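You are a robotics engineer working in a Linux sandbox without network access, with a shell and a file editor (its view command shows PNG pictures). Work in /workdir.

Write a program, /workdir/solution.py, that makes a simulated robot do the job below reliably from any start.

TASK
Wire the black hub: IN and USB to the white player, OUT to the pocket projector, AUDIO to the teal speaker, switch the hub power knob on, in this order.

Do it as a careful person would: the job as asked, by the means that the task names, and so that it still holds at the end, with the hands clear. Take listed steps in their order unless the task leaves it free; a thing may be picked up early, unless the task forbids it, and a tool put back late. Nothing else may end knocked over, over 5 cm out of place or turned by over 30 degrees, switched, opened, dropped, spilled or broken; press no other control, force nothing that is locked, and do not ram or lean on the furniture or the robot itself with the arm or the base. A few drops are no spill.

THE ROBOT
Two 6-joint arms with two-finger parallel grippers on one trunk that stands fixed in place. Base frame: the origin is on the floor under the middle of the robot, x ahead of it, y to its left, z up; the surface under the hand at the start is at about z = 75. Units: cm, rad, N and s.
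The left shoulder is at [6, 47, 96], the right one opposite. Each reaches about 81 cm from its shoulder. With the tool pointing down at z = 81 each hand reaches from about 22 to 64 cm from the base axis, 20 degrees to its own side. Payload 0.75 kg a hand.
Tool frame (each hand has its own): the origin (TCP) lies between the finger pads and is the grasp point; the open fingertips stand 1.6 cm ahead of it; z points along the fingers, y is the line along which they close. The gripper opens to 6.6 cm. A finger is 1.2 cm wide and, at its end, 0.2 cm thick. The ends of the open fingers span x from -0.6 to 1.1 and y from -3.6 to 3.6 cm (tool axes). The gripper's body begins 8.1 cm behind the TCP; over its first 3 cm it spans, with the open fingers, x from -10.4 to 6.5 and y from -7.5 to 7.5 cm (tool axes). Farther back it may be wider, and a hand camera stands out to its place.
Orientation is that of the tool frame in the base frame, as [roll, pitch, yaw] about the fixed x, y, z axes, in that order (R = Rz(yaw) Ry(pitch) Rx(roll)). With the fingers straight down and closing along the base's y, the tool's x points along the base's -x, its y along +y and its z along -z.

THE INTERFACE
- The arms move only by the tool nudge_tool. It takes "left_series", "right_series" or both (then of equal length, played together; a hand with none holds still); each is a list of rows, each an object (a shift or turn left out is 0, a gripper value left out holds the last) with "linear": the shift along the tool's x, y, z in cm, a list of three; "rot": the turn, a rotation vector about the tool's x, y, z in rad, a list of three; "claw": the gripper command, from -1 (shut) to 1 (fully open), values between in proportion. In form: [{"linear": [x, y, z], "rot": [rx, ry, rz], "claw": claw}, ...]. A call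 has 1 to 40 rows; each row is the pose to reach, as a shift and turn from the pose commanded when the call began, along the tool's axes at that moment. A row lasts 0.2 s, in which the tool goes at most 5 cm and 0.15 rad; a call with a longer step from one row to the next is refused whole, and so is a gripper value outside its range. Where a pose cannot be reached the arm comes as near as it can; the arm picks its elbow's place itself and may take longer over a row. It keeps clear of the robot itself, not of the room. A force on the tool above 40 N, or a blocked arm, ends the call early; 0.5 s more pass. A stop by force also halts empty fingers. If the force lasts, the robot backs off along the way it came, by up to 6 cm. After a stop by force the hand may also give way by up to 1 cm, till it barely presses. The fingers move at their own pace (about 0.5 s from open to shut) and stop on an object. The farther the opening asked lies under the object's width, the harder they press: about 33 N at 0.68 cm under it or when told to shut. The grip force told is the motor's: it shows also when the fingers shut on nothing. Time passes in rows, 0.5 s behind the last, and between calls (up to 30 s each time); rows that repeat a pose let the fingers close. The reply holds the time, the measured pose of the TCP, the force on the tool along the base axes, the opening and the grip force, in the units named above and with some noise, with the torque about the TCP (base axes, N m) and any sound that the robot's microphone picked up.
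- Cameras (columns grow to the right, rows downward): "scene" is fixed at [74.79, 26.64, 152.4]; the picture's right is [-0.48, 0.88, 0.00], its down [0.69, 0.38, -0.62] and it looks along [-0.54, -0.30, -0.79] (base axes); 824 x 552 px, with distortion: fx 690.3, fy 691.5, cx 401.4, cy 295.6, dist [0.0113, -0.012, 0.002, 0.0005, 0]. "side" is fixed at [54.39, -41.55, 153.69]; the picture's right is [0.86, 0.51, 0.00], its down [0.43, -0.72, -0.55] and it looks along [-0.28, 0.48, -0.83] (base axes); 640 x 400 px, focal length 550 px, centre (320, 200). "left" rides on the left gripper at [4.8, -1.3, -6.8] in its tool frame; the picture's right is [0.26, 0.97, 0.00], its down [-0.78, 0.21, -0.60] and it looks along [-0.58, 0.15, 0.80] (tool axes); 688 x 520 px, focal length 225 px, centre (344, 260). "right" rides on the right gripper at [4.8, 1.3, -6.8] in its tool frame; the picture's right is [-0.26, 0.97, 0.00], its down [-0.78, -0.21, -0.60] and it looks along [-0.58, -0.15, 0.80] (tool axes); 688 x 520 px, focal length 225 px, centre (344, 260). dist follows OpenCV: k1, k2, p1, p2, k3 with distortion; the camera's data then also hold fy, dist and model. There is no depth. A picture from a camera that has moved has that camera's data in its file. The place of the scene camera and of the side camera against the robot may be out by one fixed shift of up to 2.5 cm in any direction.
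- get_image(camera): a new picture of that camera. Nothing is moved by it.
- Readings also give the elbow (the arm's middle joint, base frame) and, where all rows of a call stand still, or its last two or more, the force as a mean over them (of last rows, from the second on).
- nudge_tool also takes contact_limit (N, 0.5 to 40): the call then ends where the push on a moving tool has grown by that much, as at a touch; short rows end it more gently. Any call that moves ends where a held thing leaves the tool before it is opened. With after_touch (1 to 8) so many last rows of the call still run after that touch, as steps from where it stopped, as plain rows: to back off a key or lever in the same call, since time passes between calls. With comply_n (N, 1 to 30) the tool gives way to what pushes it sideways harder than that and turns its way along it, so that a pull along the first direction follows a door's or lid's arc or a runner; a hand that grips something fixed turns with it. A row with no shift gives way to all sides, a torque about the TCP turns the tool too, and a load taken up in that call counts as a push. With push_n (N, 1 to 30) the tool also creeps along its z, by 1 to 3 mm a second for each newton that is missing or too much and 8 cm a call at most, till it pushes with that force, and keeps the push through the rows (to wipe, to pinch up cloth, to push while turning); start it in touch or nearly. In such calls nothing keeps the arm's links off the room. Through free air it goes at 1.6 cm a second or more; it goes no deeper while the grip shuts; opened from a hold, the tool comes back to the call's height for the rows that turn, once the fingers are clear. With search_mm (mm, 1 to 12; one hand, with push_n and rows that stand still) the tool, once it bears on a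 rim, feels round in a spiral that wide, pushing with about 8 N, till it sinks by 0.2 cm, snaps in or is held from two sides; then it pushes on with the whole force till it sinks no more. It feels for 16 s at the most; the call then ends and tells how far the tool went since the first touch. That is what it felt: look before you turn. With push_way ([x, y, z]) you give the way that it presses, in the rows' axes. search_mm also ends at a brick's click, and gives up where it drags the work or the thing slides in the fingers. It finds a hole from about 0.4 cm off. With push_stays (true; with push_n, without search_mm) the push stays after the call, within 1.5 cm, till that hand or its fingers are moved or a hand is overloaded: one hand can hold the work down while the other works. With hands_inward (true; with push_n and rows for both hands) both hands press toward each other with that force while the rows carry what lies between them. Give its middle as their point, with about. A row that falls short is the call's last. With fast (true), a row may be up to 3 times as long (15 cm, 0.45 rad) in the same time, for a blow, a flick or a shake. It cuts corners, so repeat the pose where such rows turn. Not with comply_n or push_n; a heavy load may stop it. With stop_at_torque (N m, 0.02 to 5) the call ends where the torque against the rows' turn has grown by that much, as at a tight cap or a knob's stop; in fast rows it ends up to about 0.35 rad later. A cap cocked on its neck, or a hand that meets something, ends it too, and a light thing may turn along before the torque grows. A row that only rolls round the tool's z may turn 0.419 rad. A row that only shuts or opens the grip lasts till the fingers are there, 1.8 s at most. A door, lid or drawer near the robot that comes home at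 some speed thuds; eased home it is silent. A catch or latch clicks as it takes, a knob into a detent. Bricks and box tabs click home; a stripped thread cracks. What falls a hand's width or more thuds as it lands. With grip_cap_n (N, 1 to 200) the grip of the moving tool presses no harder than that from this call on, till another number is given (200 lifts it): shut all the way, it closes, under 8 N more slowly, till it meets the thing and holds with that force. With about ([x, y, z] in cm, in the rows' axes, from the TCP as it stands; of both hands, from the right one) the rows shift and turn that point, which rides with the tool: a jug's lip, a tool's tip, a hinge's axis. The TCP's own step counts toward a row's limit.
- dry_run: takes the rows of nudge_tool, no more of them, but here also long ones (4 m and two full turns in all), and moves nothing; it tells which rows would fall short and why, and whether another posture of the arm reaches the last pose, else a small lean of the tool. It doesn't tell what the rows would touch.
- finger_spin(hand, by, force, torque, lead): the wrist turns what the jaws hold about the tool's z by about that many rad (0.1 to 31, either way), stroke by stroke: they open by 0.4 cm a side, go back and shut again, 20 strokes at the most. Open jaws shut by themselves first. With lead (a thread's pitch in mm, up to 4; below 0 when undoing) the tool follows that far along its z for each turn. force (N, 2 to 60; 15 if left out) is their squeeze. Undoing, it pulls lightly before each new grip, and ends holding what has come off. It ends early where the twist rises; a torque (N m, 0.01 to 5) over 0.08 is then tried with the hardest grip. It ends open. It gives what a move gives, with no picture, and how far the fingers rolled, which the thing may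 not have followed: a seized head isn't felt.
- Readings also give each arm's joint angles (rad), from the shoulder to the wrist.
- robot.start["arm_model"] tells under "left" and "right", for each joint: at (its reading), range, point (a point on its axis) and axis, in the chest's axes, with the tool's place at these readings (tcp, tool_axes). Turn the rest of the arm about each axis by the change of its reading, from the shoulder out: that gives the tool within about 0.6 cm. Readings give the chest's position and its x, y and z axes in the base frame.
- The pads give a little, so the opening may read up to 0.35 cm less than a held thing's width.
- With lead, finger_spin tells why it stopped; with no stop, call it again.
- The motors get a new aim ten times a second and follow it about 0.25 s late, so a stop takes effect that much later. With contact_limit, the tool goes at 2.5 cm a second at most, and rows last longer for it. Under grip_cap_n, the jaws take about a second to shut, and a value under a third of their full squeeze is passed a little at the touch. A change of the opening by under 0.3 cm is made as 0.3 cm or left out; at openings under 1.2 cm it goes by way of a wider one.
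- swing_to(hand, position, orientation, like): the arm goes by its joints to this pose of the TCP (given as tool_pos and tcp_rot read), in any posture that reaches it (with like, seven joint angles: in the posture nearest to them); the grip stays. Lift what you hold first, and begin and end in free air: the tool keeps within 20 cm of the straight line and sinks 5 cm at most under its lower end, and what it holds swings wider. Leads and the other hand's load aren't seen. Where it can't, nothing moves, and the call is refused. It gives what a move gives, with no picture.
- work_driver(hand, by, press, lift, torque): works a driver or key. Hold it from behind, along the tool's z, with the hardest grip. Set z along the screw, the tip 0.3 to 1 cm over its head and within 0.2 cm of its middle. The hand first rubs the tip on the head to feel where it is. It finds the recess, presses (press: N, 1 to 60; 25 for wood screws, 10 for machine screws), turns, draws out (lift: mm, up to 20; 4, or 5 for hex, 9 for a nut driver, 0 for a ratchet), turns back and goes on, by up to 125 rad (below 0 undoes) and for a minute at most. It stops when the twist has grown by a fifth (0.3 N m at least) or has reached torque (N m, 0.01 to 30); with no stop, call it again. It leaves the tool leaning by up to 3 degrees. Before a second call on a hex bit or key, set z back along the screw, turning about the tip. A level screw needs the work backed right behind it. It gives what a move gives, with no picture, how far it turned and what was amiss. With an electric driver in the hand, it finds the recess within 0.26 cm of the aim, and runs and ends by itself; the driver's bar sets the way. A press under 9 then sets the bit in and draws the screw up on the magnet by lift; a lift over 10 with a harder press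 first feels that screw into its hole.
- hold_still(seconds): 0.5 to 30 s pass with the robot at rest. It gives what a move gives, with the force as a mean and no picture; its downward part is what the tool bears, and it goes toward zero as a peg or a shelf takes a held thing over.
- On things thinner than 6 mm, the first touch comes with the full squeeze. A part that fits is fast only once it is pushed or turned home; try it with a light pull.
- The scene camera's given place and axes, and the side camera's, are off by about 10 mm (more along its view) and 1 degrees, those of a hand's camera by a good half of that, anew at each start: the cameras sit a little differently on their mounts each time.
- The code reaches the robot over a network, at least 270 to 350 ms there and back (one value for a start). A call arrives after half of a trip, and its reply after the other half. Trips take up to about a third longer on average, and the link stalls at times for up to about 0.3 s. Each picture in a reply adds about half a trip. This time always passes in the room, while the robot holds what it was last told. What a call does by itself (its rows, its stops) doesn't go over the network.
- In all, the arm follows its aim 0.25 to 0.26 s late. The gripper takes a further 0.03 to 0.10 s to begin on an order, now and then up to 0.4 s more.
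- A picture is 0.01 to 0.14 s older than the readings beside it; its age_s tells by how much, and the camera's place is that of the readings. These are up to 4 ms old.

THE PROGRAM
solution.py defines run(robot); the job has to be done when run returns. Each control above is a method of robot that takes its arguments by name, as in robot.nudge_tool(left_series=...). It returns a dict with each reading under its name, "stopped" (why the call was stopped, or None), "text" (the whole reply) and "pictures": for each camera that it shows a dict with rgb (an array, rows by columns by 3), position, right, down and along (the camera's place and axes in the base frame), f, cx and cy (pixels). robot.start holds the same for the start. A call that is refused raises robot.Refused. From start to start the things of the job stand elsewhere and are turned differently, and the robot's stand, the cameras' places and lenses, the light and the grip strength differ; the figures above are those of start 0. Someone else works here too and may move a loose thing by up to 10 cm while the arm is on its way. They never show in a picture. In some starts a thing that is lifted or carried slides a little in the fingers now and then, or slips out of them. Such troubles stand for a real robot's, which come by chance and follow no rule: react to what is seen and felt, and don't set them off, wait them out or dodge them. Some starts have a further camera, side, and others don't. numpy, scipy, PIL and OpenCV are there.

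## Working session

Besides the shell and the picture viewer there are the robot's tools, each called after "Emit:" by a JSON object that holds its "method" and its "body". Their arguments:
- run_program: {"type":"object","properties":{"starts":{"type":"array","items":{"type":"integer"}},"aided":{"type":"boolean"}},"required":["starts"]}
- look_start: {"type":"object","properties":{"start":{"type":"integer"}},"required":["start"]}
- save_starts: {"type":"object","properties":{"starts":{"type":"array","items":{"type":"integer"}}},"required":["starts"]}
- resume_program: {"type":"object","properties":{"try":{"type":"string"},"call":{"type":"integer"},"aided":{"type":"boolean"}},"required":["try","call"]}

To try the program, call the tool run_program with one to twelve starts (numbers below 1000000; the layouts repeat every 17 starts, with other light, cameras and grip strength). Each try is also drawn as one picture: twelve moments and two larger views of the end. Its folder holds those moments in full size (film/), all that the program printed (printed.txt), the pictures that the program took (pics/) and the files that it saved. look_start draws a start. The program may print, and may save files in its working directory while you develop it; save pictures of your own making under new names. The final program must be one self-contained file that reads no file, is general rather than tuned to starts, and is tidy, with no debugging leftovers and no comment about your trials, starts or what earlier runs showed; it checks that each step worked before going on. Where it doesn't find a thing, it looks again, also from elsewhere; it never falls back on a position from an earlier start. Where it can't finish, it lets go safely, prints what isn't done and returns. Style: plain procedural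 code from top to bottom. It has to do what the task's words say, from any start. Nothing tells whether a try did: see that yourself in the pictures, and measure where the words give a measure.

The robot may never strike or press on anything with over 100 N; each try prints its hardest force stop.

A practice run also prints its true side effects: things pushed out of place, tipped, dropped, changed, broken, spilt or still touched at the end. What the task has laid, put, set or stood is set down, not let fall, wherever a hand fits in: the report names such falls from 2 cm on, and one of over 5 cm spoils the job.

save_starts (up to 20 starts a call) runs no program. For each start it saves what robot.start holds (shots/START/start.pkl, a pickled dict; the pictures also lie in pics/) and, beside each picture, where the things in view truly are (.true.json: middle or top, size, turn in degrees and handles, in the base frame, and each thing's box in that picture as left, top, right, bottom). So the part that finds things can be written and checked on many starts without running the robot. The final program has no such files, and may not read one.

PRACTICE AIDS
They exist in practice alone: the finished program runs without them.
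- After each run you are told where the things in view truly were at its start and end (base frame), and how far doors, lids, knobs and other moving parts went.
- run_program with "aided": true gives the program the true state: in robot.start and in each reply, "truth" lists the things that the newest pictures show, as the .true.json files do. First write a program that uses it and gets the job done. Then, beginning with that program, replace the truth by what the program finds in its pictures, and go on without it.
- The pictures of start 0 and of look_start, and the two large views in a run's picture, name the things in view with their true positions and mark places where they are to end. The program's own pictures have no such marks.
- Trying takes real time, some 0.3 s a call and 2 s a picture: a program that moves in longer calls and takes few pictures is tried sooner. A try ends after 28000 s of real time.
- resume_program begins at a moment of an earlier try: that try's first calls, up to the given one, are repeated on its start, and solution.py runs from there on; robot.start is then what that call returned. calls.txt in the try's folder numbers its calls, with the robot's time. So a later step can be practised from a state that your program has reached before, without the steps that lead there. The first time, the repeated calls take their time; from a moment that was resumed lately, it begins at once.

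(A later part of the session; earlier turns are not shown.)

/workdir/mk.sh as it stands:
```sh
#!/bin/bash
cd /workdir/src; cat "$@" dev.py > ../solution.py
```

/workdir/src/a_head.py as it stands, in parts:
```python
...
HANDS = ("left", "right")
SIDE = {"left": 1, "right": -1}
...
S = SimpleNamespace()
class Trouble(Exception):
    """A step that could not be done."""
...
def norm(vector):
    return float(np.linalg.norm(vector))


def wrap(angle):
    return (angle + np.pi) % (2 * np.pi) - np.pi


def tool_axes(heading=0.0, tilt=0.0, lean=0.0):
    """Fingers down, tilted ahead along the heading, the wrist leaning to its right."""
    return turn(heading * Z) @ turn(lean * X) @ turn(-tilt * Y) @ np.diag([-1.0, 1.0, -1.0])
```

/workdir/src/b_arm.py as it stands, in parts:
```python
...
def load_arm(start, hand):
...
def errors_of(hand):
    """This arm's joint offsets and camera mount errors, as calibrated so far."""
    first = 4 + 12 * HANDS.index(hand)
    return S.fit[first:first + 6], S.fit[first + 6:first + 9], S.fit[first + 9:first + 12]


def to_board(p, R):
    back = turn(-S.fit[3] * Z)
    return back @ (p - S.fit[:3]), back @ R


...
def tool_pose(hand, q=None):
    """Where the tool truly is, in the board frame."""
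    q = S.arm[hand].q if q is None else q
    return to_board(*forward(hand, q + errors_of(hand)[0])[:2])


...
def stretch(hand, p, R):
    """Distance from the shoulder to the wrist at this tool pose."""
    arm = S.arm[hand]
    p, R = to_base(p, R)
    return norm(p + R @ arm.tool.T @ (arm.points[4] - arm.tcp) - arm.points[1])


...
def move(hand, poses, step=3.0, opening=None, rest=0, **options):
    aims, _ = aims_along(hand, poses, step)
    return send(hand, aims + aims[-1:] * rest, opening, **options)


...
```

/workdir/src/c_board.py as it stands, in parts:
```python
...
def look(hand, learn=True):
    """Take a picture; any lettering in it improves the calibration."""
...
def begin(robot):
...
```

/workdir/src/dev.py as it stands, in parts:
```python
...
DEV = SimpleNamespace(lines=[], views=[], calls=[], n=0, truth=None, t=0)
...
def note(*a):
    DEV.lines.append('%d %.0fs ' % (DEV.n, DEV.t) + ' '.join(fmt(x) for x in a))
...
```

View /workdir/v/a.png

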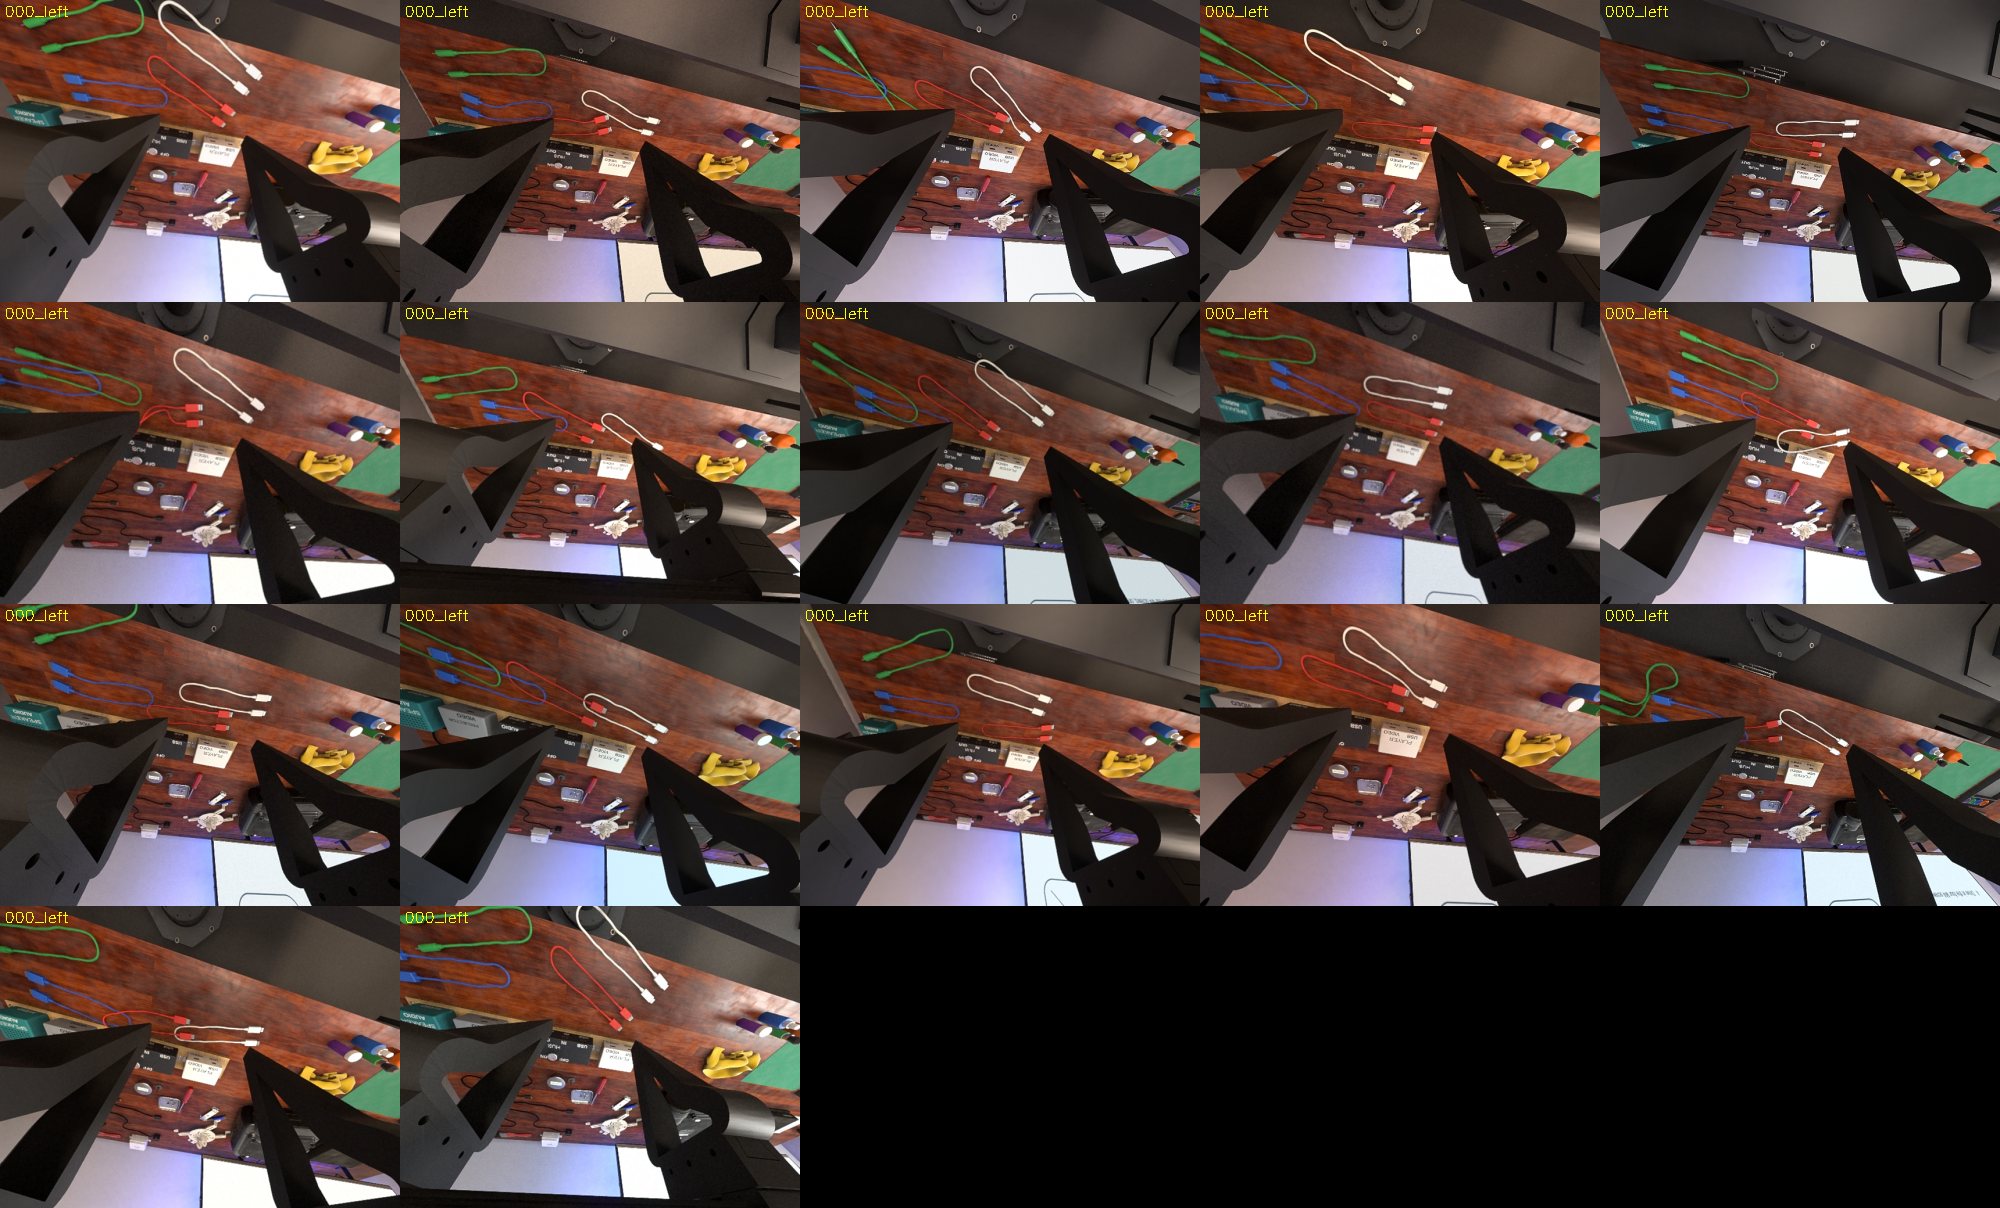

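```bash
cd /workdir; cat > t4.py <<'EOF'
import pickle, numpy as np
src=''.join(open('src/'+f).read() for f in ('a_head.py','b_arm.py','c_board.py'))
exec(src)
np.set_printoptions(precision=2,suppress=True,linewidth=200)
for i in range(17):
    st=pickle.load(open('shots/%d/start.pkl'%i,'rb'))
    out=[]
    for h in HANDS:
        a=load_arm(st,h); P=st['pictures'][h]
        out+= [a.eye, a.eye_axes[:,2], round(P['f']), P['rgb'].shape[:2], round(P['cx']),round(P['cy']), P.get('dist')]
    print(i,*out, st['chest position'], a.points[1], a.tcp)
print(P.keys())
EOF
python3 t4.py; cat tab.py; python3 tab.py | cut -c1-260
```

```text
0 [ 4.84 -1.23 -6.89] [-0.58  0.15  0.8 ] 225 (520, 688) 344 260 None [ 4.86  1.21 -6.8 ] [-0.58 -0.15  0.8 ] 225 (520, 688) 344 260 None [-0.0, 0.02, 96.01] [  6.   -46.98  96.01] [ 33.59 -10.6  104.48]
1 [ 4.74 -1.3  -6.9 ] [-0.58  0.15  0.8 ] 225 (520, 688) 344 260 None [ 4.61  1.25 -6.81] [-0.58 -0.15  0.8 ] 225 (520, 688) 344 260 None [-0.01, 0.01, 96.0] [  5.98 -46.99  96.  ] [ 26.11 -12.38 110.58]
2 [ 4.7  -1.32 -6.93] [-0.58  0.15  0.8 ] 225 (520, 688) 344 260 None [ 4.63  1.17 -6.81] [-0.58 -0.15  0.8 ] 225 (520, 688) 344 260 None [-0.0, -0.01, 96.01] [  6.   -47.01  96.01] [ 31.22 -16.48 108.2 ]
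3 [ 4.82 -1.18 -6.93] [-0.58  0.15  0.8 ] 225 (520, 688) 344 260 None [ 4.89  1.32 -6.8 ] [-0.58 -0.15  0.8 ] 225 (520, 688) 344 260 None [0.01, 0.0, 96.01] [  6.01 -47.    96.01] [ 29.49 -19.49 109.15]
4 [ 4.81 -1.21 -6.9 ] [-0.58  0.15  0.8 ] 225 (520, 688) 344 260 None [ 4.9   1.24 -6.81] [-0.58 -0.15  0.8 ] 225 (520, 688) 344 260 None [0.01, 0.0, 95.99] [  6.01 -47.    95.99] [ 31.34 -16.35 107.07]
5 [ 4.67 -1.25 -6.84] [-0.58  0.15  0.8 ] 225 (520, 688) 344 260 None [ 4.7   1.33 -6.81] [-0.58 -0.16  0.8 ] 225 (520, 688) 344 260 None [-0.01, -0.01, 96.0] [  5.98 -47.01  96.  ] [ 32.96 -12.47 104.5 ]
6 [ 4.56 -1.3  -6.59] [-0.58  0.15  0.8 ] 225 (520, 688) 344 260 None [ 4.74  1.18 -6.8 ] [-0.58 -0.15  0.8 ] 225 (520, 688) 344 260 None [-0.0, 0.01, 95.99] [  6.   -46.99  95.99] [ 32.77 -13.1  104.52]
7 [ 4.85 -1.23 -6.89] [-0.58  0.15  0.8 ] 225 (520, 688) 344 260 None [ 4.87  1.24 -6.8 ] [-0.58 -0.15  0.8 ] 225 (520, 688) 344 260 None [0.0, 0.01, 96.01] [  6.   -46.99  96.01] [ 32.94 -12.6  104.55]
8 [ 4.7  -1.21 -6.88] [-0.58  0.15  0.8 ] 225 (520, 688) 344 260 None [ 4.75  1.37 -6.79] [-0.58 -0.15  0.8 ] 225 (520, 688) 344 260 None [-0.01, 0.02, 96.01] [  5.99 -46.98  96.01] [ 31.42 -16.15 104.61]
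9 [ 4.7  -1.16 -6.92] [-0.58  0.15  0.8 ] 225 (520, 688) 344 260 None [ 4.8   1.43 -6.82] [-0.58 -0.15  0.8 ] 225 (520, 688) 344 260 None [-0.02, -0.01, 96.01] [  5.97 -47.01  96.01] [ 33.3  -11.43 104.49]
10 [ 4.78 -1.33 -6.9 ] [-0.57  0.15  0.8 ] 225 (520, 688) 344 260 None [ 4.71  1.14 -6.79] [-0.58 -0.15  0.8 ] 225 (520, 688) 344 260 None [0.0, 0.01, 96.0] [  6.   -46.99  96.  ] [ 31.61 -15.59 108.76]
11 [ 4.68 -1.26 -6.87] [-0.58  0.15  0.8 ] 225 (520, 688) 344 260 None [ 4.65  1.32 -6.81] [-0.58 -0.15  0.8 ] 225 (520, 688) 344 260 None [0.01, 0.0, 96.0] [  6.01 -47.    96.  ] [ 32.27 -14.35 104.57]
12 [ 4.71 -1.16 -6.86] [-0.58  0.15  0.8 ] 225 (520, 688) 344 260 None [ 4.8   1.38 -6.8 ] [-0.58 -0.15  0.8 ] 225 (520, 688) 344 260 None [0.0, -0.0, 95.99] [  5.99 -47.    95.99] [ 33.5  -10.89 104.47]
13 [ 4.76 -1.31 -6.87] [-0.58  0.15  0.8 ] 225 (520, 688) 344 260 None [ 4.67  1.14 -6.8 ] [-0.58 -0.15  0.8 ] 225 (520, 688) 344 260 None [0.0, 0.01, 96.01] [  5.99 -46.99  96.01] [ 33.89  -9.65 104.41]
14 [ 4.72 -1.33 -6.85] [-0.58  0.15  0.8 ] 225 (520, 688) 344 260 None [ 4.67  1.22 -6.83] [-0.58 -0.15  0.8 ] 225 (520, 688) 344 260 None [-0.01, 0.01, 96.01] [  5.99 -46.99  96.01] [ 29.8  -19.07 113.01]
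15 [ 4.84 -1.22 -6.88] [-0.58  0.15  0.8 ] 225 (520, 688) 344 260 None [ 4.85  1.24 -6.81] [-0.58 -0.15  0.8 ] 225 (520, 688) 344 260 None [0.01, 0.0, 95.97] [  6.01 -47.    95.97] [ 27.61  -8.16 107.52]
16 [ 4.7  -1.33 -6.87] [-0.58  0.15  0.8 ] 225 (520, 688) 344 260 None [ 4.62  1.22 -6.81] [-0.58 -0.15  0.8 ] 225 (520, 688) 344 260 None [-0.0, -0.0, 96.0] [  6. -47.  96.] [ 33.57 -10.82 104.44]
dict_keys(['position', 'right', 'down', 'along', 'f', 'cx', 'cy', 'age_s', 'rgb'])
import json,glob,pickle,sys
for s in (map(int,sys.argv[1:]) if len(sys.argv)>1 else range(17)):
    seen={}
    for f in sorted(glob.glob(f'shots/{s}/pics/*.true.json')):
        for t in json.load(open(f))['things']:
            seen[(t['name'],tuple(t['centre']))]=t
    d=pickle.load(open(f'shots/{s}/start.pkl','rb'))
    print('==',s,list(d['pictures']),d['left_tool_pos'],d['right_tool_pos'],d['chest position'],d['pictures']['scene']['position'], d['pictures']['left']['f'])
    for k in sorted(seen):
        t=seen[k]
        if 'lead' in t['name'] and 'plug' not in t['name']: continue
        print('  ',t['name'],t['centre'],t.get('size',''),t.get('yaw',''),t.get('tilt',''),t.get('foot_top_z',''),t.get('now',''))
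== 0 ['scene', 'right', 'left', 'side'] [32.31, 14.35, 104.53] [33.59, -10.6, 104.48] [-0.0, 0.02, 96.01] [ 74.79  26.64 152.4 ] 224.8
   blue video plug [39.0, -17.0, 75.6] [2.0, 1.2, 5.3] -176.0 90 [75.0, 76.2] 
   blue video plug [43.2, -16.7, 75.6] [2.0, 1.2, 5.3] -176.0 90 [75.0, 76.2] 
   green audio plug [29.6, -21.6, 75.6] [1.2, 1.2, 5.8] -159.0 90 [75.0, 76.2] 
   green audio plug [33.5, -20.1, 75.6] [1.2, 1.2, 5.8] -159.0 90 [75.0, 76.2] 
   hub power knob [52.0, 4.0, 82.0]     0.0
   red video plug [38.1, 22.3, 75.6] [2.0, 1.2, 5.3] -22.0 90 [75.0, 76.2] 
   red video plug [42.0, 20.7, 75.6] [2.0, 1.2, 5.3] -22.0 90 [75.0, 76.2] 
   video lead plug [62.0, -7.0, 75.5] [1.9, 1.0, 3.1] 0.0 90 [75.0, 75.9] 
   white power plug [28.2, 25.3, 75.5] [1.7, 1.1, 5.3] -21.0 90 [75.0, 76.1] 
   white power plug [32.2, 23.8, 75.5] [1.7, 1.1, 5.3] -21.0 90 [75.0, 76.1] 
== 1 ['scene', 'right', 'left', 'side'] [26.56, 11.43, 107.08] [26.11, -12.38, 110.58] [-0.01, 0.01, 96.0] [ 41.7  -24.88 170.01] 224.8
   blue video plug [38.4, -21.3, 75.6] [2.0, 1.2, 5.3] 165.0 90 [75.0, 76.2] 
   blue video plug [42.4, -22.3, 75.6] [2.0, 1.2, 5.3] 165.0 90 [75.0, 76.2] 
   green audio plug [28.7, -23.8, 75.6] [1.2, 1.2, 5.8] -167.0 90 [75.0, 76.2] 
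   green audio plug [32.8, -22.8, 75.6] [1.2, 1.2, 5.8] -167.0 90 [75.0, 76.2] 
   hub power knob [52.0, 4.0, 82.0]     0.0
   red video plug [36.8, 14.4, 75.6] [2.0, 1.2, 5.3] 27.0 90 [75.0, 76.2] 
   red video plug [40.5, 16.3, 75.6] [2.0, 1.2, 5.3] 27.0 90 [75.0, 76.2] 
   white power plug [33.8, 30.3, 75.5] [1.7, 1.1, 5.3] -1.0 90 [75.0, 76.1] 
   white power plug [38.0, 30.2, 75.5] [1.7, 1.1, 5.3] -1.0 90 [75.0, 76.1] 
== 2 ['scene', 'right', 'left', 'side'] [33.12, 12.12, 104.47] [31.22, -16.48, 108.2] [-0.0, -0.01, 96.01] [ 52.18  -4.75 178.1 ] 224.8
   blue video plug [43.0, -35.8, 75.6] [2.0, 1.2, 5.3] -173.0 90 [75.0, 76.2] 
   blue video plug [47.1, -35.3, 75.6] [2.0, 1.2, 5.3] -173.0 90 [75.0, 76.2] 
   green audio plug [35.0, -18.8, 75.6] [1.2, 1.2, 5.8] -64.0 90 [74.8, 76.4] 
   green audio plug [38.2, -22.6, 75.6] [1.2, 1.2, 5.8] -29.0 90 [74.8, 76.4] 
   hub power knob [57.0, -1.0, 82.0]     0.0
   red video plug [43.0, 15.9, 75.6] [2.0, 1.2, 5.3] -11.0 90 [75.0, 76.2] 
   red video plug [47.0, 14.9, 75.6] [2.0, 1.2, 5.3] -10.0 90 [75.0, 76.2] 
   white power plug [43.6, 26.6, 75.5] [1.7, 1.1, 5.3] -27.0 90 [75.0, 76.1] 
   white power plug [47.4, 24.7, 75.5] [1.7, 1.1, 5.3] -27.0 90 [75.0, 76.1] 
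== 3 ['scene', 'right', 'left', 'side'] [33.56, 10.78, 104.43] [29.49, -19.49, 109.15] [0.01, 0.0, 96.01] [ 64.2    1.37 171.54] 224.8
   blue video plug [42.7, -33.3, 75.6] [2.0, 1.2, 5.3] -174.0 90 [75.0, 76.2] 
   blue video plug [46.8, -32.7, 75.6] [2.0, 1.2, 5.3] -174.0 90 [75.0, 76.2] 
   green audio plug [33.6, -28.4, 75.6] [1.2, 1.2, 5.8] 159.0 90 [74.9, 76.3] 
   green audio plug [38.0, -30.8, 75.6] [1.2, 1.2, 5.8] 164.0 90 [74.9, 76.3] 
   hub power knob [57.0, -1.0, 82.0]     0.0
   red video plug [43.1, 22.5, 75.6] [2.0, 1.2, 5.3] 9.0 90 [75.0, 76.2] 
   red video plug [47.2, 23.2, 75.6] [2.0, 1.2, 5.3] 9.0 90 [75.0, 76.2] 
   white power plug [33.0, 12.8, 75.5] [1.7, 1.1, 5.3] -15.0 90 [75.0, 76.1] 
   white power plug [37.1, 11.7, 75.5] [1.7, 1.1, 5.3] -15.0 90 [75.0, 76.1] 
== 4 ['scene', 'right', 'left', 'side'] [27.56, 8.76, 106.6] [31.34, -16.35, 107.07] [0.01, 0.0, 95.99] [ 65.61   5.97 172.28] 224.8
   blue video plug [43.5, -31.9, 75.6] [2.0, 1.2, 5.3] 179.0 90 [75.0, 76.2] 
   blue video plug [47.7, -31.9, 75.6] [2.0, 1.2, 5.3] 179.0 90 [75.0, 76.2] 
   green audio plug [32.0, -27.2, 75.6] [1.2, 1.2, 5.8] -174.0 90 [75.0, 76.2] 
   green audio plug [36.2, -26.7, 75.6] [1.2, 1.2, 5.8] -174.0 90 [75.0, 76.2] 
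   hub power knob [57.0, -1.0, 82.0]     0.0
   red video plug [43.5, 17.9, 75.6] [2.0, 1.2, 5.3] 4.0 90 [75.0, 76.2] 
   red video plug [47.7, 18.2, 75.6] [2.0, 1.2, 5.3] 4.0 90 [75.0, 76.2] 
   white power plug [33.8, 25.3, 75.5] [1.7, 1.1, 5.3] 15.0 90 [75.0, 76.1] 
   white power plug [37.9, 26.4, 75.5] [1.7, 1.1, 5.3] 15.0 90 [75.0, 76.1] 
== 5 ['scene', 'right', 'left', 'side'] [32.56, 13.5, 104.52] [32.96, -12.47, 104.5] [-0.01, -0.01, 96.0] [ 44.44  -2.89 177.04] 224.8
   blue video plug [37.2, -29.6, 75.6] [2.0, 1.2, 5.3] -178.0 90 [75.0, 76.2] 
   blue video plug [41.3, -28.4, 75.6] [2.0, 1.2, 5.3] 180.0 90 [75.0, 76.2] 
   green audio plug [34.7, -19.6, 75.6] [1.2, 1.2, 5.8] 179.0 90 [74.9, 76.2] 
   green audio plug [38.3, -20.0, 75.6] [1.2, 1.2, 5.8] 180.0 90 [74.9, 76.3] 
   hub power knob [52.0, 4.0, 82.0]     0.0
   red video plug [37.2, 15.3, 75.6] [2.0, 1.2, 5.3] 16.0 90 [75.0, 76.2] 
   red video plug [41.3, 16.4, 75.6] [2.0, 1.2, 5.3] 16.0 90 [75.0, 76.2] 
   video lead plug [62.0, -7.1, 75.5] [1.9, 1.0, 3.1] 0.0 90 [75.0, 75.9] 
   white power plug [32.2, 31.5, 75.5] [1.7, 1.1, 5.3] -18.0 90 [75.0, 76.1] 
   white power plug [36.2, 30.2, 75.5] [1.7, 1.1, 5.3] -18.0 90 [75.0, 76.1] 
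== 6 ['scene', 'right', 'left', 'side'] [26.23, 12.28, 107.2] [32.77, -13.1, 104.52] [-0.0, 0.01, 95.99] [ 52.57   7.38 178.62] 224.8
   blue video plug [36.5, -17.6, 75.6] [2.0, 1.2, 5.3] 180.0 90 [75.0, 76.2] 
   blue video plug [40.4, -17.6, 75.6] [2.0, 1.2, 5.3] 177.0 90 [75.0, 76.2] 
   green audio plug [32.6, -31.0, 75.6] [1.2, 1.2, 5.8] -163.0 90 [75.0, 76.2] 
   green audio plug [36.6, -29.7, 75.6] [1.2, 1.2, 5.8] -163.0 90 [75.0, 76.2] 
   hub power knob [52.0, 4.0, 82.0]     0.0
   red video plug [37.7, 14.6, 75.6] [2.0, 1.2, 5.3] -14.0 90 [75.0, 76.2] 
   red video plug [42.9, 11.6, 75.6] [2.0, 1.2, 5.3] -13.0 90 [75.0, 76.2] 
   video lead plug [62.0, -7.0, 75.5] [1.9, 1.0, 3.1] 0.0 90 [75.0, 75.9] 
   white power plug [41.1, 37.2, 75.5] [1.7, 1.1, 5.3] -18.0 90 [75.0, 76.1] 
   white power plug [45.1, 35.9, 75.5] [1.7, 1.1, 5.3] -18.0 90 [75.0, 76.1] 
== 7 ['scene', 'right', 'left', 'side'] [26.3, 12.08, 108.19] [32.94, -12.6, 104.55] [0.0, 0.01, 96.01] [ 58.58   2.21 171.21] 224.8
   blue video plug [38.3, -20.3, 75.6] [2.0, 1.2, 5.3] 169.0 90 [75.0, 76.2] 
   blue video plug [42.4, -21.1, 75.6] [2.0, 1.2, 5.3] 169.0 90 [75.0, 76.2] 
   green audio plug [31.1, -26.8, 75.6] [1.2, 1.2, 5.8] 157.0 90 [75.0, 76.2] 
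   green audio plug [35.0, -28.5, 75.6] [1.2, 1.2, 5.8] 157.0 90 [75.0, 76.2] 
   hub power knob [52.0, 4.0, 82.0]     0.0
   red video plug [37.8, 14.3, 75.6] [2.0, 1.2, 5.3] -22.0 90 [75.0, 76.2] 
   red video plug [41.7, 12.7, 75.6] [2.0, 1.2, 5.3] -22.0 90 [75.0, 76.2] 
   video lead plug [62.0, -7.0, 75.5] [1.9, 1.0, 3.1] 0.0 90 [75.0, 75.9] 
   white power plug [28.6, 28.5, 75.5] [1.7, 1.1, 5.3] -18.0 90 [75.0, 76.1] 
   white power plug [32.6, 27.2, 75.5] [1.7, 1.1, 5.3] -18.0 90 [75.0, 76.1] 
== 8 ['scene', 'right', 'left', 'side'] [31.21, 16.62, 109.83] [31.42, -16.15, 104.61] [-0.01, 0.02, 96.01] [ 49.74  -2.23 176.07] 224.8
   blue video plug [36.8, -16.4, 75.6] [2.0, 1.2, 5.3] 169.0 90 [75.0, 76.2] 
   blue video plug [40.9, -17.2, 75.6] [2.0, 1.2, 5.3] 169.0 90 [75.0, 76.2] 
   green audio plug [32.9, -29.4, 75.6] [1.2, 1.2, 5.8] -174.0 90 [75.0, 76.2] 
   green audio plug [37.1, -29.0, 75.6] [1.2, 1.2, 5.8] -174.0 90 [75.0, 76.2] 
   hub power knob [52.0, 4.0, 82.0]     0.0
   red video plug [38.5, 29.8, 75.6] [2.0, 1.2, 5.3] 0.0 90 [75.0, 76.2] 
   red video plug [42.7, 29.8, 75.6] [2.0, 1.2, 5.3] 0.0 90 [75.0, 76.2] 
   video lead plug [62.0, -7.0, 75.5] [1.9, 1.0, 3.1] 0.0 90 [75.0, 75.9] 
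   white power plug [29.4, 28.1, 75.5] [1.7, 1.1, 5.3] 7.0 90 [75.0, 76.1] 
   white power plug [33.6, 28.6, 75.5] [1.7, 1.1, 5.3] 7.0 90 [75.0, 76.1] 
== 9 ['scene', 'right', 'left', 'side'] [29.64, 19.26, 108.75] [33.3, -11.43, 104.49] [-0.02, -0.01, 96.01] [ 75.27  25.78 159.73] 224.8
   blue video plug [36.7, -14.9, 75.6] [2.0, 1.2, 5.3] 174.0 90 [75.0, 76.2] 
   blue video plug [40.8, -15.3, 75.6] [2.0, 1.2, 5.3] 175.0 90 [75.0, 76.2] 
   green audio plug [26.7, -10.8, 75.6] [1.2, 1.2, 5.8] 177.0 90 [75.0, 76.2] 
   green audio plug [30.9, -11.1, 75.6] [1.2, 1.2, 5.8] 177.0 90 [75.0, 76.2] 
   hub power knob [52.0, 9.0, 82.0]     0.0
   red video plug [37.8, 24.4, 75.6] [2.0, 1.2, 5.3] -7.0 90 [75.0, 76.2] 
   red video plug [42.0, 23.9, 75.6] [2.0, 1.2, 5.3] -7.0 90 [75.0, 76.2] 
   video lead plug [62.0, -2.1, 75.5] [1.9, 1.0, 3.1] 0.0 90 [75.0, 75.9] 
   white power plug [37.7, 34.4, 75.5] [1.7, 1.1, 5.3] 31.0 90 [75.0, 76.1] 
   white power plug [41.3, 36.6, 75.5] [1.7, 1.1, 5.3] 31.0 90 [75.0, 76.1] 
== 10 ['scene', 'right', 'left', 'side'] [31.69, 15.66, 106.93] [31.61, -15.59, 108.76] [0.0, 0.01, 96.0] [ 57.7    3.24 170.13] 224.8
   blue video plug [37.1, -19.1, 75.6] [2.0, 1.2, 5.3] 166.0 90 [75.0, 76.2] 
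   blue video plug [41.2, -20.1, 75.6] [2.0, 1.2, 5.3] 166.0 90 [75.0, 76.2] 
   green audio plug [27.9, -22.6, 75.6] [1.2, 1.2, 5.8] -155.0 90 [74.8, 76.4] 
   green audio plug [31.7, -20.8, 75.6] [1.2, 1.2, 5.8] -155.0 90 [74.8, 76.4] 
   hub power knob [52.0, 4.0, 82.0]     0.0
   red video plug [38.1, 23.2, 75.6] [2.0, 1.2, 5.3] 8.0 90 [75.0, 76.2] 
   red video plug [42.3, 23.8, 75.6] [2.0, 1.2, 5.3] 8.0 90 [75.0, 76.2] 
   white power plug [31.4, 31.9, 75.5] [1.7, 1.1, 5.3] 9.0 90 [75.0, 76.1] 
   white power plug [35.6, 32.6, 75.5] [1.7, 1.1, 5.3] 9.0 90 [75.0, 76.1] 
== 11 ['scene', 'right', 'left', 'side'] [33.41, 11.55, 104.53] [32.27, -14.35, 104.57] [0.01, 0.0, 96.0] [ 76.55 -15.34 165.16] 224.8
   blue video plug [36.9, -24.7, 75.6] [2.0, 1.2, 5.3] 179.0 90 [75.0, 76.2] 
   blue video plug [41.3, -25.0, 75.6] [2.0, 1.2, 5.3] 176.0 90 [75.0, 76.2] 
   green audio plug [32.7, -34.3, 75.6] [1.2, 1.2, 5.8] 171.0 90 [74.9, 76.3] 
   green audio plug [36.8, -35.2, 75.6] [1.2, 1.2, 5.8] 170.0 90 [74.9, 76.3] 
   hub power knob [52.0, -1.0, 82.0]     0.0
   red video plug [38.1, 11.2, 75.6] [2.0, 1.2, 5.3] -10.0 90 [75.0, 76.2] 
   red video plug [42.5, 9.7, 75.6] [2.0, 1.2, 5.3] -9.0 90 [75.0, 76.2] 
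   video lead plug [62.0, -12.0, 75.5] [1.9, 1.0, 3.1] 0.0 90 [75.0, 75.9] 
   white power plug [38.6, 30.3, 75.5] [1.7, 1.1, 5.3] -10.0 90 [75.0, 76.1] 
   white power plug [42.8, 29.5, 75.5] [1.7, 1.1, 5.3] -10.0 90 [75.0, 76.1] 
== 12 ['scene', 'right', 'left', 'side'] [26.38, 11.85, 109.93] [33.5, -10.89, 104.47] [0.0, -0.0, 95.99] [ 56.68  -3.9  171.65] 224.8
   blue video plug [38.5, -24.2, 75.6] [2.0, 1.2, 5.3] -178.0 90 [75.0, 76.2] 
   blue video plug [42.6, -24.0, 75.6] [2.0, 1.2, 5.3] -178.0 90 [75.0, 76.2] 
   green audio plug [29.0, -24.5, 75.6] [1.2, 1.2, 5.8] -154.0 90 [74.9, 76.3] 
   green audio plug [32.8, -22.6, 75.6] [1.2, 1.2, 5.8] -154.0 90 [74.9, 76.3] 
   hub power knob [52.0, 4.0, 82.0]     0.0
   red video plug [37.9, 28.1, 75.6] [2.0, 1.2, 5.3] 17.0 90 [75.0, 76.2] 
   red video plug [41.9, 29.4, 75.6] [2.0, 1.2, 5.3] 17.0 90 [75.0, 76.2] 
   video lead plug [62.0, -7.1, 75.5] [1.9, 1.0, 3.1] 0.0 90 [75.0, 75.9] 
   white power plug [29.2, 23.6, 75.5] [1.7, 1.1, 5.3] -5.0 90 [75.0, 76.1] 
   white power plug [33.4, 23.2, 75.5] [1.7, 1.1, 5.3] -5.0 90 [75.0, 76.1] 
== 13 ['scene', 'right', 'left', 'side'] [36.52, 20.32, 104.52] [33.89, -9.65, 104.41] [0.0, 0.01, 96.01] [ 69.55  42.77 153.57] 224.8
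   blue video plug [37.6, -29.2, 75.6] [2.0, 1.2, 5.3] -176.0 90 [75.0, 76.2] 
   blue video plug [41.8, -28.9, 75.6] [2.0, 1.2, 5.3] -176.0 90 [75.0, 76.2] 
   cross bit [67.5, 10.0, 77.1] [0.4, 0.5, 2.6] -90.0 0 [75.8, 78.4] 
   cross-head screwdriver [72.5, 21.4, 76.1] [2.5, 2.2, 18.8] 85.0 90 [75.0, 77.2] 
   green audio plug [26.6, -26.3, 75.6] [1.2, 1.2, 5.8] -175.0 90 [75.0, 76.2] 
   green audio plug [30.7, -26.0, 75.6] [1.2, 1.2, 5.8] -175.0 90 [75.0, 76.2] 
   hub power knob [52.0, 4.0, 82.0]     0.0
   red video plug [38.5, 20.2, 75.6] [2.0, 1.2, 5.3] -6.0 90 [75.0, 76.2] 
   red video plug [42.7, 19.7, 75.6] [2.0, 1.2, 5.3] -6.0 90 [75.0, 76.2] 
   video lead plug [62.0, -7.1, 75.5] [1.9, 1.0, 3.1] 0.0 90 [75.0, 75.9] 
   white power plug [35.6, 29.0, 75.5] [1.7, 1.1, 5.3] -9.0 90 [75.0, 76.1] 
   white power plug [39.8, 28.4, 75.5] [1.7, 1.1, 5.3] -9.0 90 [75.0, 76.1] 
== 14 ['scene', 'right', 'left', 'side'] [28.05, 6.75, 108.36] [29.8, -19.07, 113.01] [-0.01, 0.01, 96.01] [ 63.94  -1.85 176.4 ] 224.8
   blue video plug [41.0, -23.0, 75.6] [2.0, 1.2, 5.3] 178.0 90 [75.0, 76.2] 
   blue video plug [47.0, -24.8, 75.6] [2.0, 1.2, 5.3] 164.0 89 [75.0, 76.3] 
   green audio plug [43.0, -35.1, 75.6] [1.2, 1.2, 5.8] 165.0 90 [75.0, 76.2] 
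   green audio plug [47.1, -36.2, 75.6] [1.2, 1.2, 5.8] 165.0 90 [75.0, 76.2] 
   hub power knob [57.0, -1.0, 82.0]     0.0
   red video plug [40.5, 4.9, 75.6] [2.0, 1.2, 5.3] 27.0 90 [75.0, 76.2] 
   red video plug [45.5, 6.1, 75.6] [2.0, 1.2, 5.3] 19.0 90 [75.0, 76.2] 
   white power plug [41.2, 29.0, 75.5] [1.7, 1.1, 5.3] -17.0 90 [75.0, 76.1] 
   white power plug [45.2, 27.8, 75.5] [1.7, 1.1, 5.3] -17.0 90 [75.0, 76.1] 
== 15 ['scene', 'right', 'left', 'side'] [34.74, 23.13, 104.59] [27.61, -8.16, 107.52] [0.01, 0.0, 95.97] [ 59.    13.66 175.9 ] 224.8
   blue video plug [43.1, -17.5, 75.6] [2.0, 1.2, 5.3] 172.0 90 [75.0, 76.2] 
   blue video plug [47.5, -18.1, 75.6] [2.0, 1.2, 5.3] 165.0 90 [75.0, 76.2] 
   green audio plug [34.9, -24.4, 75.6] [1.2, 1.2, 5.8] -169.0 90 [75.0, 76.2] 
   green audio plug [39.0, -23.7, 75.6] [1.2, 1.2, 5.8] -169.0 90 [75.0, 76.2] 
   hub power knob [57.0, 9.0, 82.0]     0.0
   red video plug [43.1, 18.1, 75.6] [2.0, 1.2, 5.3] 2.0 90 [75.0, 76.2] 
   red video plug [47.5, 20.5, 75.6] [2.0, 1.2, 5.3] 9.0 90 [75.0, 76.2] 
   white power plug [40.0, 38.5, 75.5] [1.7, 1.1, 5.3] 15.0 90 [75.0, 76.1] 
   white power plug [44.0, 39.6, 75.5] [1.7, 1.1, 5.3] 15.0 90 [75.0, 76.1] 
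== 16 ['scene', 'right', 'left', 'side'] [33.39, 11.49, 104.51] [33.57, -10.82, 104.44] [-0.0, -0.0, 96.0] [ 30.42 -21.67 175.38] 224.8
   bit stand [67.5, 10.0, 75.8] [2.8, 2.8, 1.6] -90.0 0 [75.0, 76.6] 
   blue video plug [37.0, -31.0, 75.6] [2.0, 1.2, 5.3] -173.0 90 [75.0, 76.2] 
   blue video plug [41.1, -30.5, 75.6] [2.0, 1.2, 5.3] -173.0 90 [75.0, 76.2] 
   cross bit [67.5, 10.0, 77.1] [0.4, 0.5, 2.6] -90.0 0 [75.8, 78.4] 
   green audio plug [30.1, -24.7, 75.6] [1.2, 1.2, 5.8] -162.0 90 [75.0, 76.2] 
   green audio plug [34.1, -23.4, 75.6] [1.2, 1.2, 5.8] -162.0 90 [75.0, 76.2] 
   hub power knob [52.0, 4.0, 82.0]     0.0
   red video plug [37.8, 21.8, 75.6] [2.0, 1.2, 5.3] -29.0 90 [75.0, 76.2] 
   red video plug [41.5, 19.8, 75.6] [2.0, 1.2, 5.3] -29.0 90 [75.0, 76.2] 
   video lead plug [62.0, -7.0, 75.5] [1.9, 1.0, 3.1] 0.0 90 [75.0, 75.9] 
   white power plug [28.3, 27.5, 75.5] [1.7, 1.1, 5.3] -25.0 90 [75.0, 76.1] 
   white power plug [32.1, 25.7, 75.5] [1.7, 1.1, 5.3] -25.0 90 [75.0, 76.1] 
```

```bash
cd /workdir; cat > src/d_survey.py <<'EOF'


# ---------------------------------------------------------------- survey

REACH = 59.0


def within_reach(hand, p, R):
    """The pose, drawn toward the shoulder as far as the arm's length asks."""
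    p = np.asarray(p, float)
    shoulder = to_board(S.arm[hand].points[1], R)[0]
    for _ in range(4):
        way = (shoulder - p) * [1, 1, 0]
        p = p + way / norm(way) * max(0, stretch(hand, p, R) - REACH + 1)
    return p, R


def look_from(hand, p, R, opening=None):
    move(hand, [within_reach(hand, p, R)], opening=opening)
    return look(hand)


def park(hand):
    """Up and to the hand's own side, clear of the work and of the other arm."""
    p, R = tool_pose(hand)
    above = within_reach(hand, (p[0], p[1], max(p[2], 16)), R)
    move(hand, [above, to_board(np.array([24, 36 * SIDE[hand], 100.0]), tool_axes())])


def find_board(hand):
    """Look over the table from one place after another till the lettering shows."""
    for x, y in ((42, 8), (40, 18), (34, 8), (40, 0), (47, 16), (34, 26)):
        if not S.sightings:
            S.guess[:2] = S.fit[:2] = x + 7, (y - 6) * SIDE[hand]
        look_from(hand, *to_board(np.array([x, y * SIDE[hand], 100.0]), tool_axes(0, 0.3)), opening=2.0)
        if any(sighting[0] == hand for sighting in S.sightings):
            return
    raise Trouble(f"the {hand} hand's camera does not find the hub")


def survey(hand):
    """Views of the lettering from varied postures calibrate this arm and its camera."""
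    find_board(hand)
    for x, y, z, heading, tilt in ((-2, 11, 17, 0, 0.45), (-3, 17, 14, -0.8, 0.1), (-7, 6, 13, 0.7, 0.4),
                                   (-7, 12, 12, 0, -0.1), (-4, 19, 11, 0, 0.55), (-3, 7, 11, -0.3, 0.55)):
        look_from(hand, (x, y * SIDE[hand], z), tool_axes(heading * SIDE[hand], tilt))
    note('fit', hand, len(S.sightings), S.fit[:4], np.degrees(errors_of(hand)[0]), errors_of(hand)[1], np.degrees(errors_of(hand)[2]))
    if sum(sighting[0] == hand for sighting in S.sightings) < 4:
        raise Trouble(f"the {hand} hand's camera sees too little of the lettering")
EOF
cat > src/x5.py <<'EOF'

def true_plugs(colour):
    out = []
    for t in DEV.truth:
        if t['name'].startswith(colour) and t['name'].endswith('plug'):
            out.append((np.array(t['centre']) - [DEV.knob[0] - 5.1, DEV.knob[1], 75], np.radians(t['yaw'] + 90), t))
    return out

def run(robot):
    begin(robot)
    DEV.knob = [u for u in S.robot.start['truth'] if 'knob' in u['name']][0]['centre']
    all_plugs = {c: true_plugs(c) for c in ('red', 'white', 'blue', 'green')}
    park('right')
    for hand, colours in (('left', ('red', 'white')), ('right', ('blue', 'green'))):
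        DEV.tag = 'survey'; survey(hand)
        DEV.tag = 'over'
        for x in (-5, -15): look_from(hand, (x, 20 * SIDE[hand], 19), tool_axes(0, -0.1))
        for colour in colours:
            DEV.tag = 'near ' + colour
            for c, hd, t in all_plugs[colour]:
                hd = wrap(hd)
                if abs(wrap(hd - SIDE[hand] * 1.57)) > 1.0: hd = SIDE[hand] * 1.57
                hd = np.clip(hd, -1.8, 1.8)
                look_from(hand, c * [1, 1, 0] + 7.5 * Z, tool_axes(hd, 0.35), opening=3.6)
        park(hand)
EOF
./mk.sh a_head.py b_arm.py c_board.py d_survey.py x5.py
```

```text
(no output)
```

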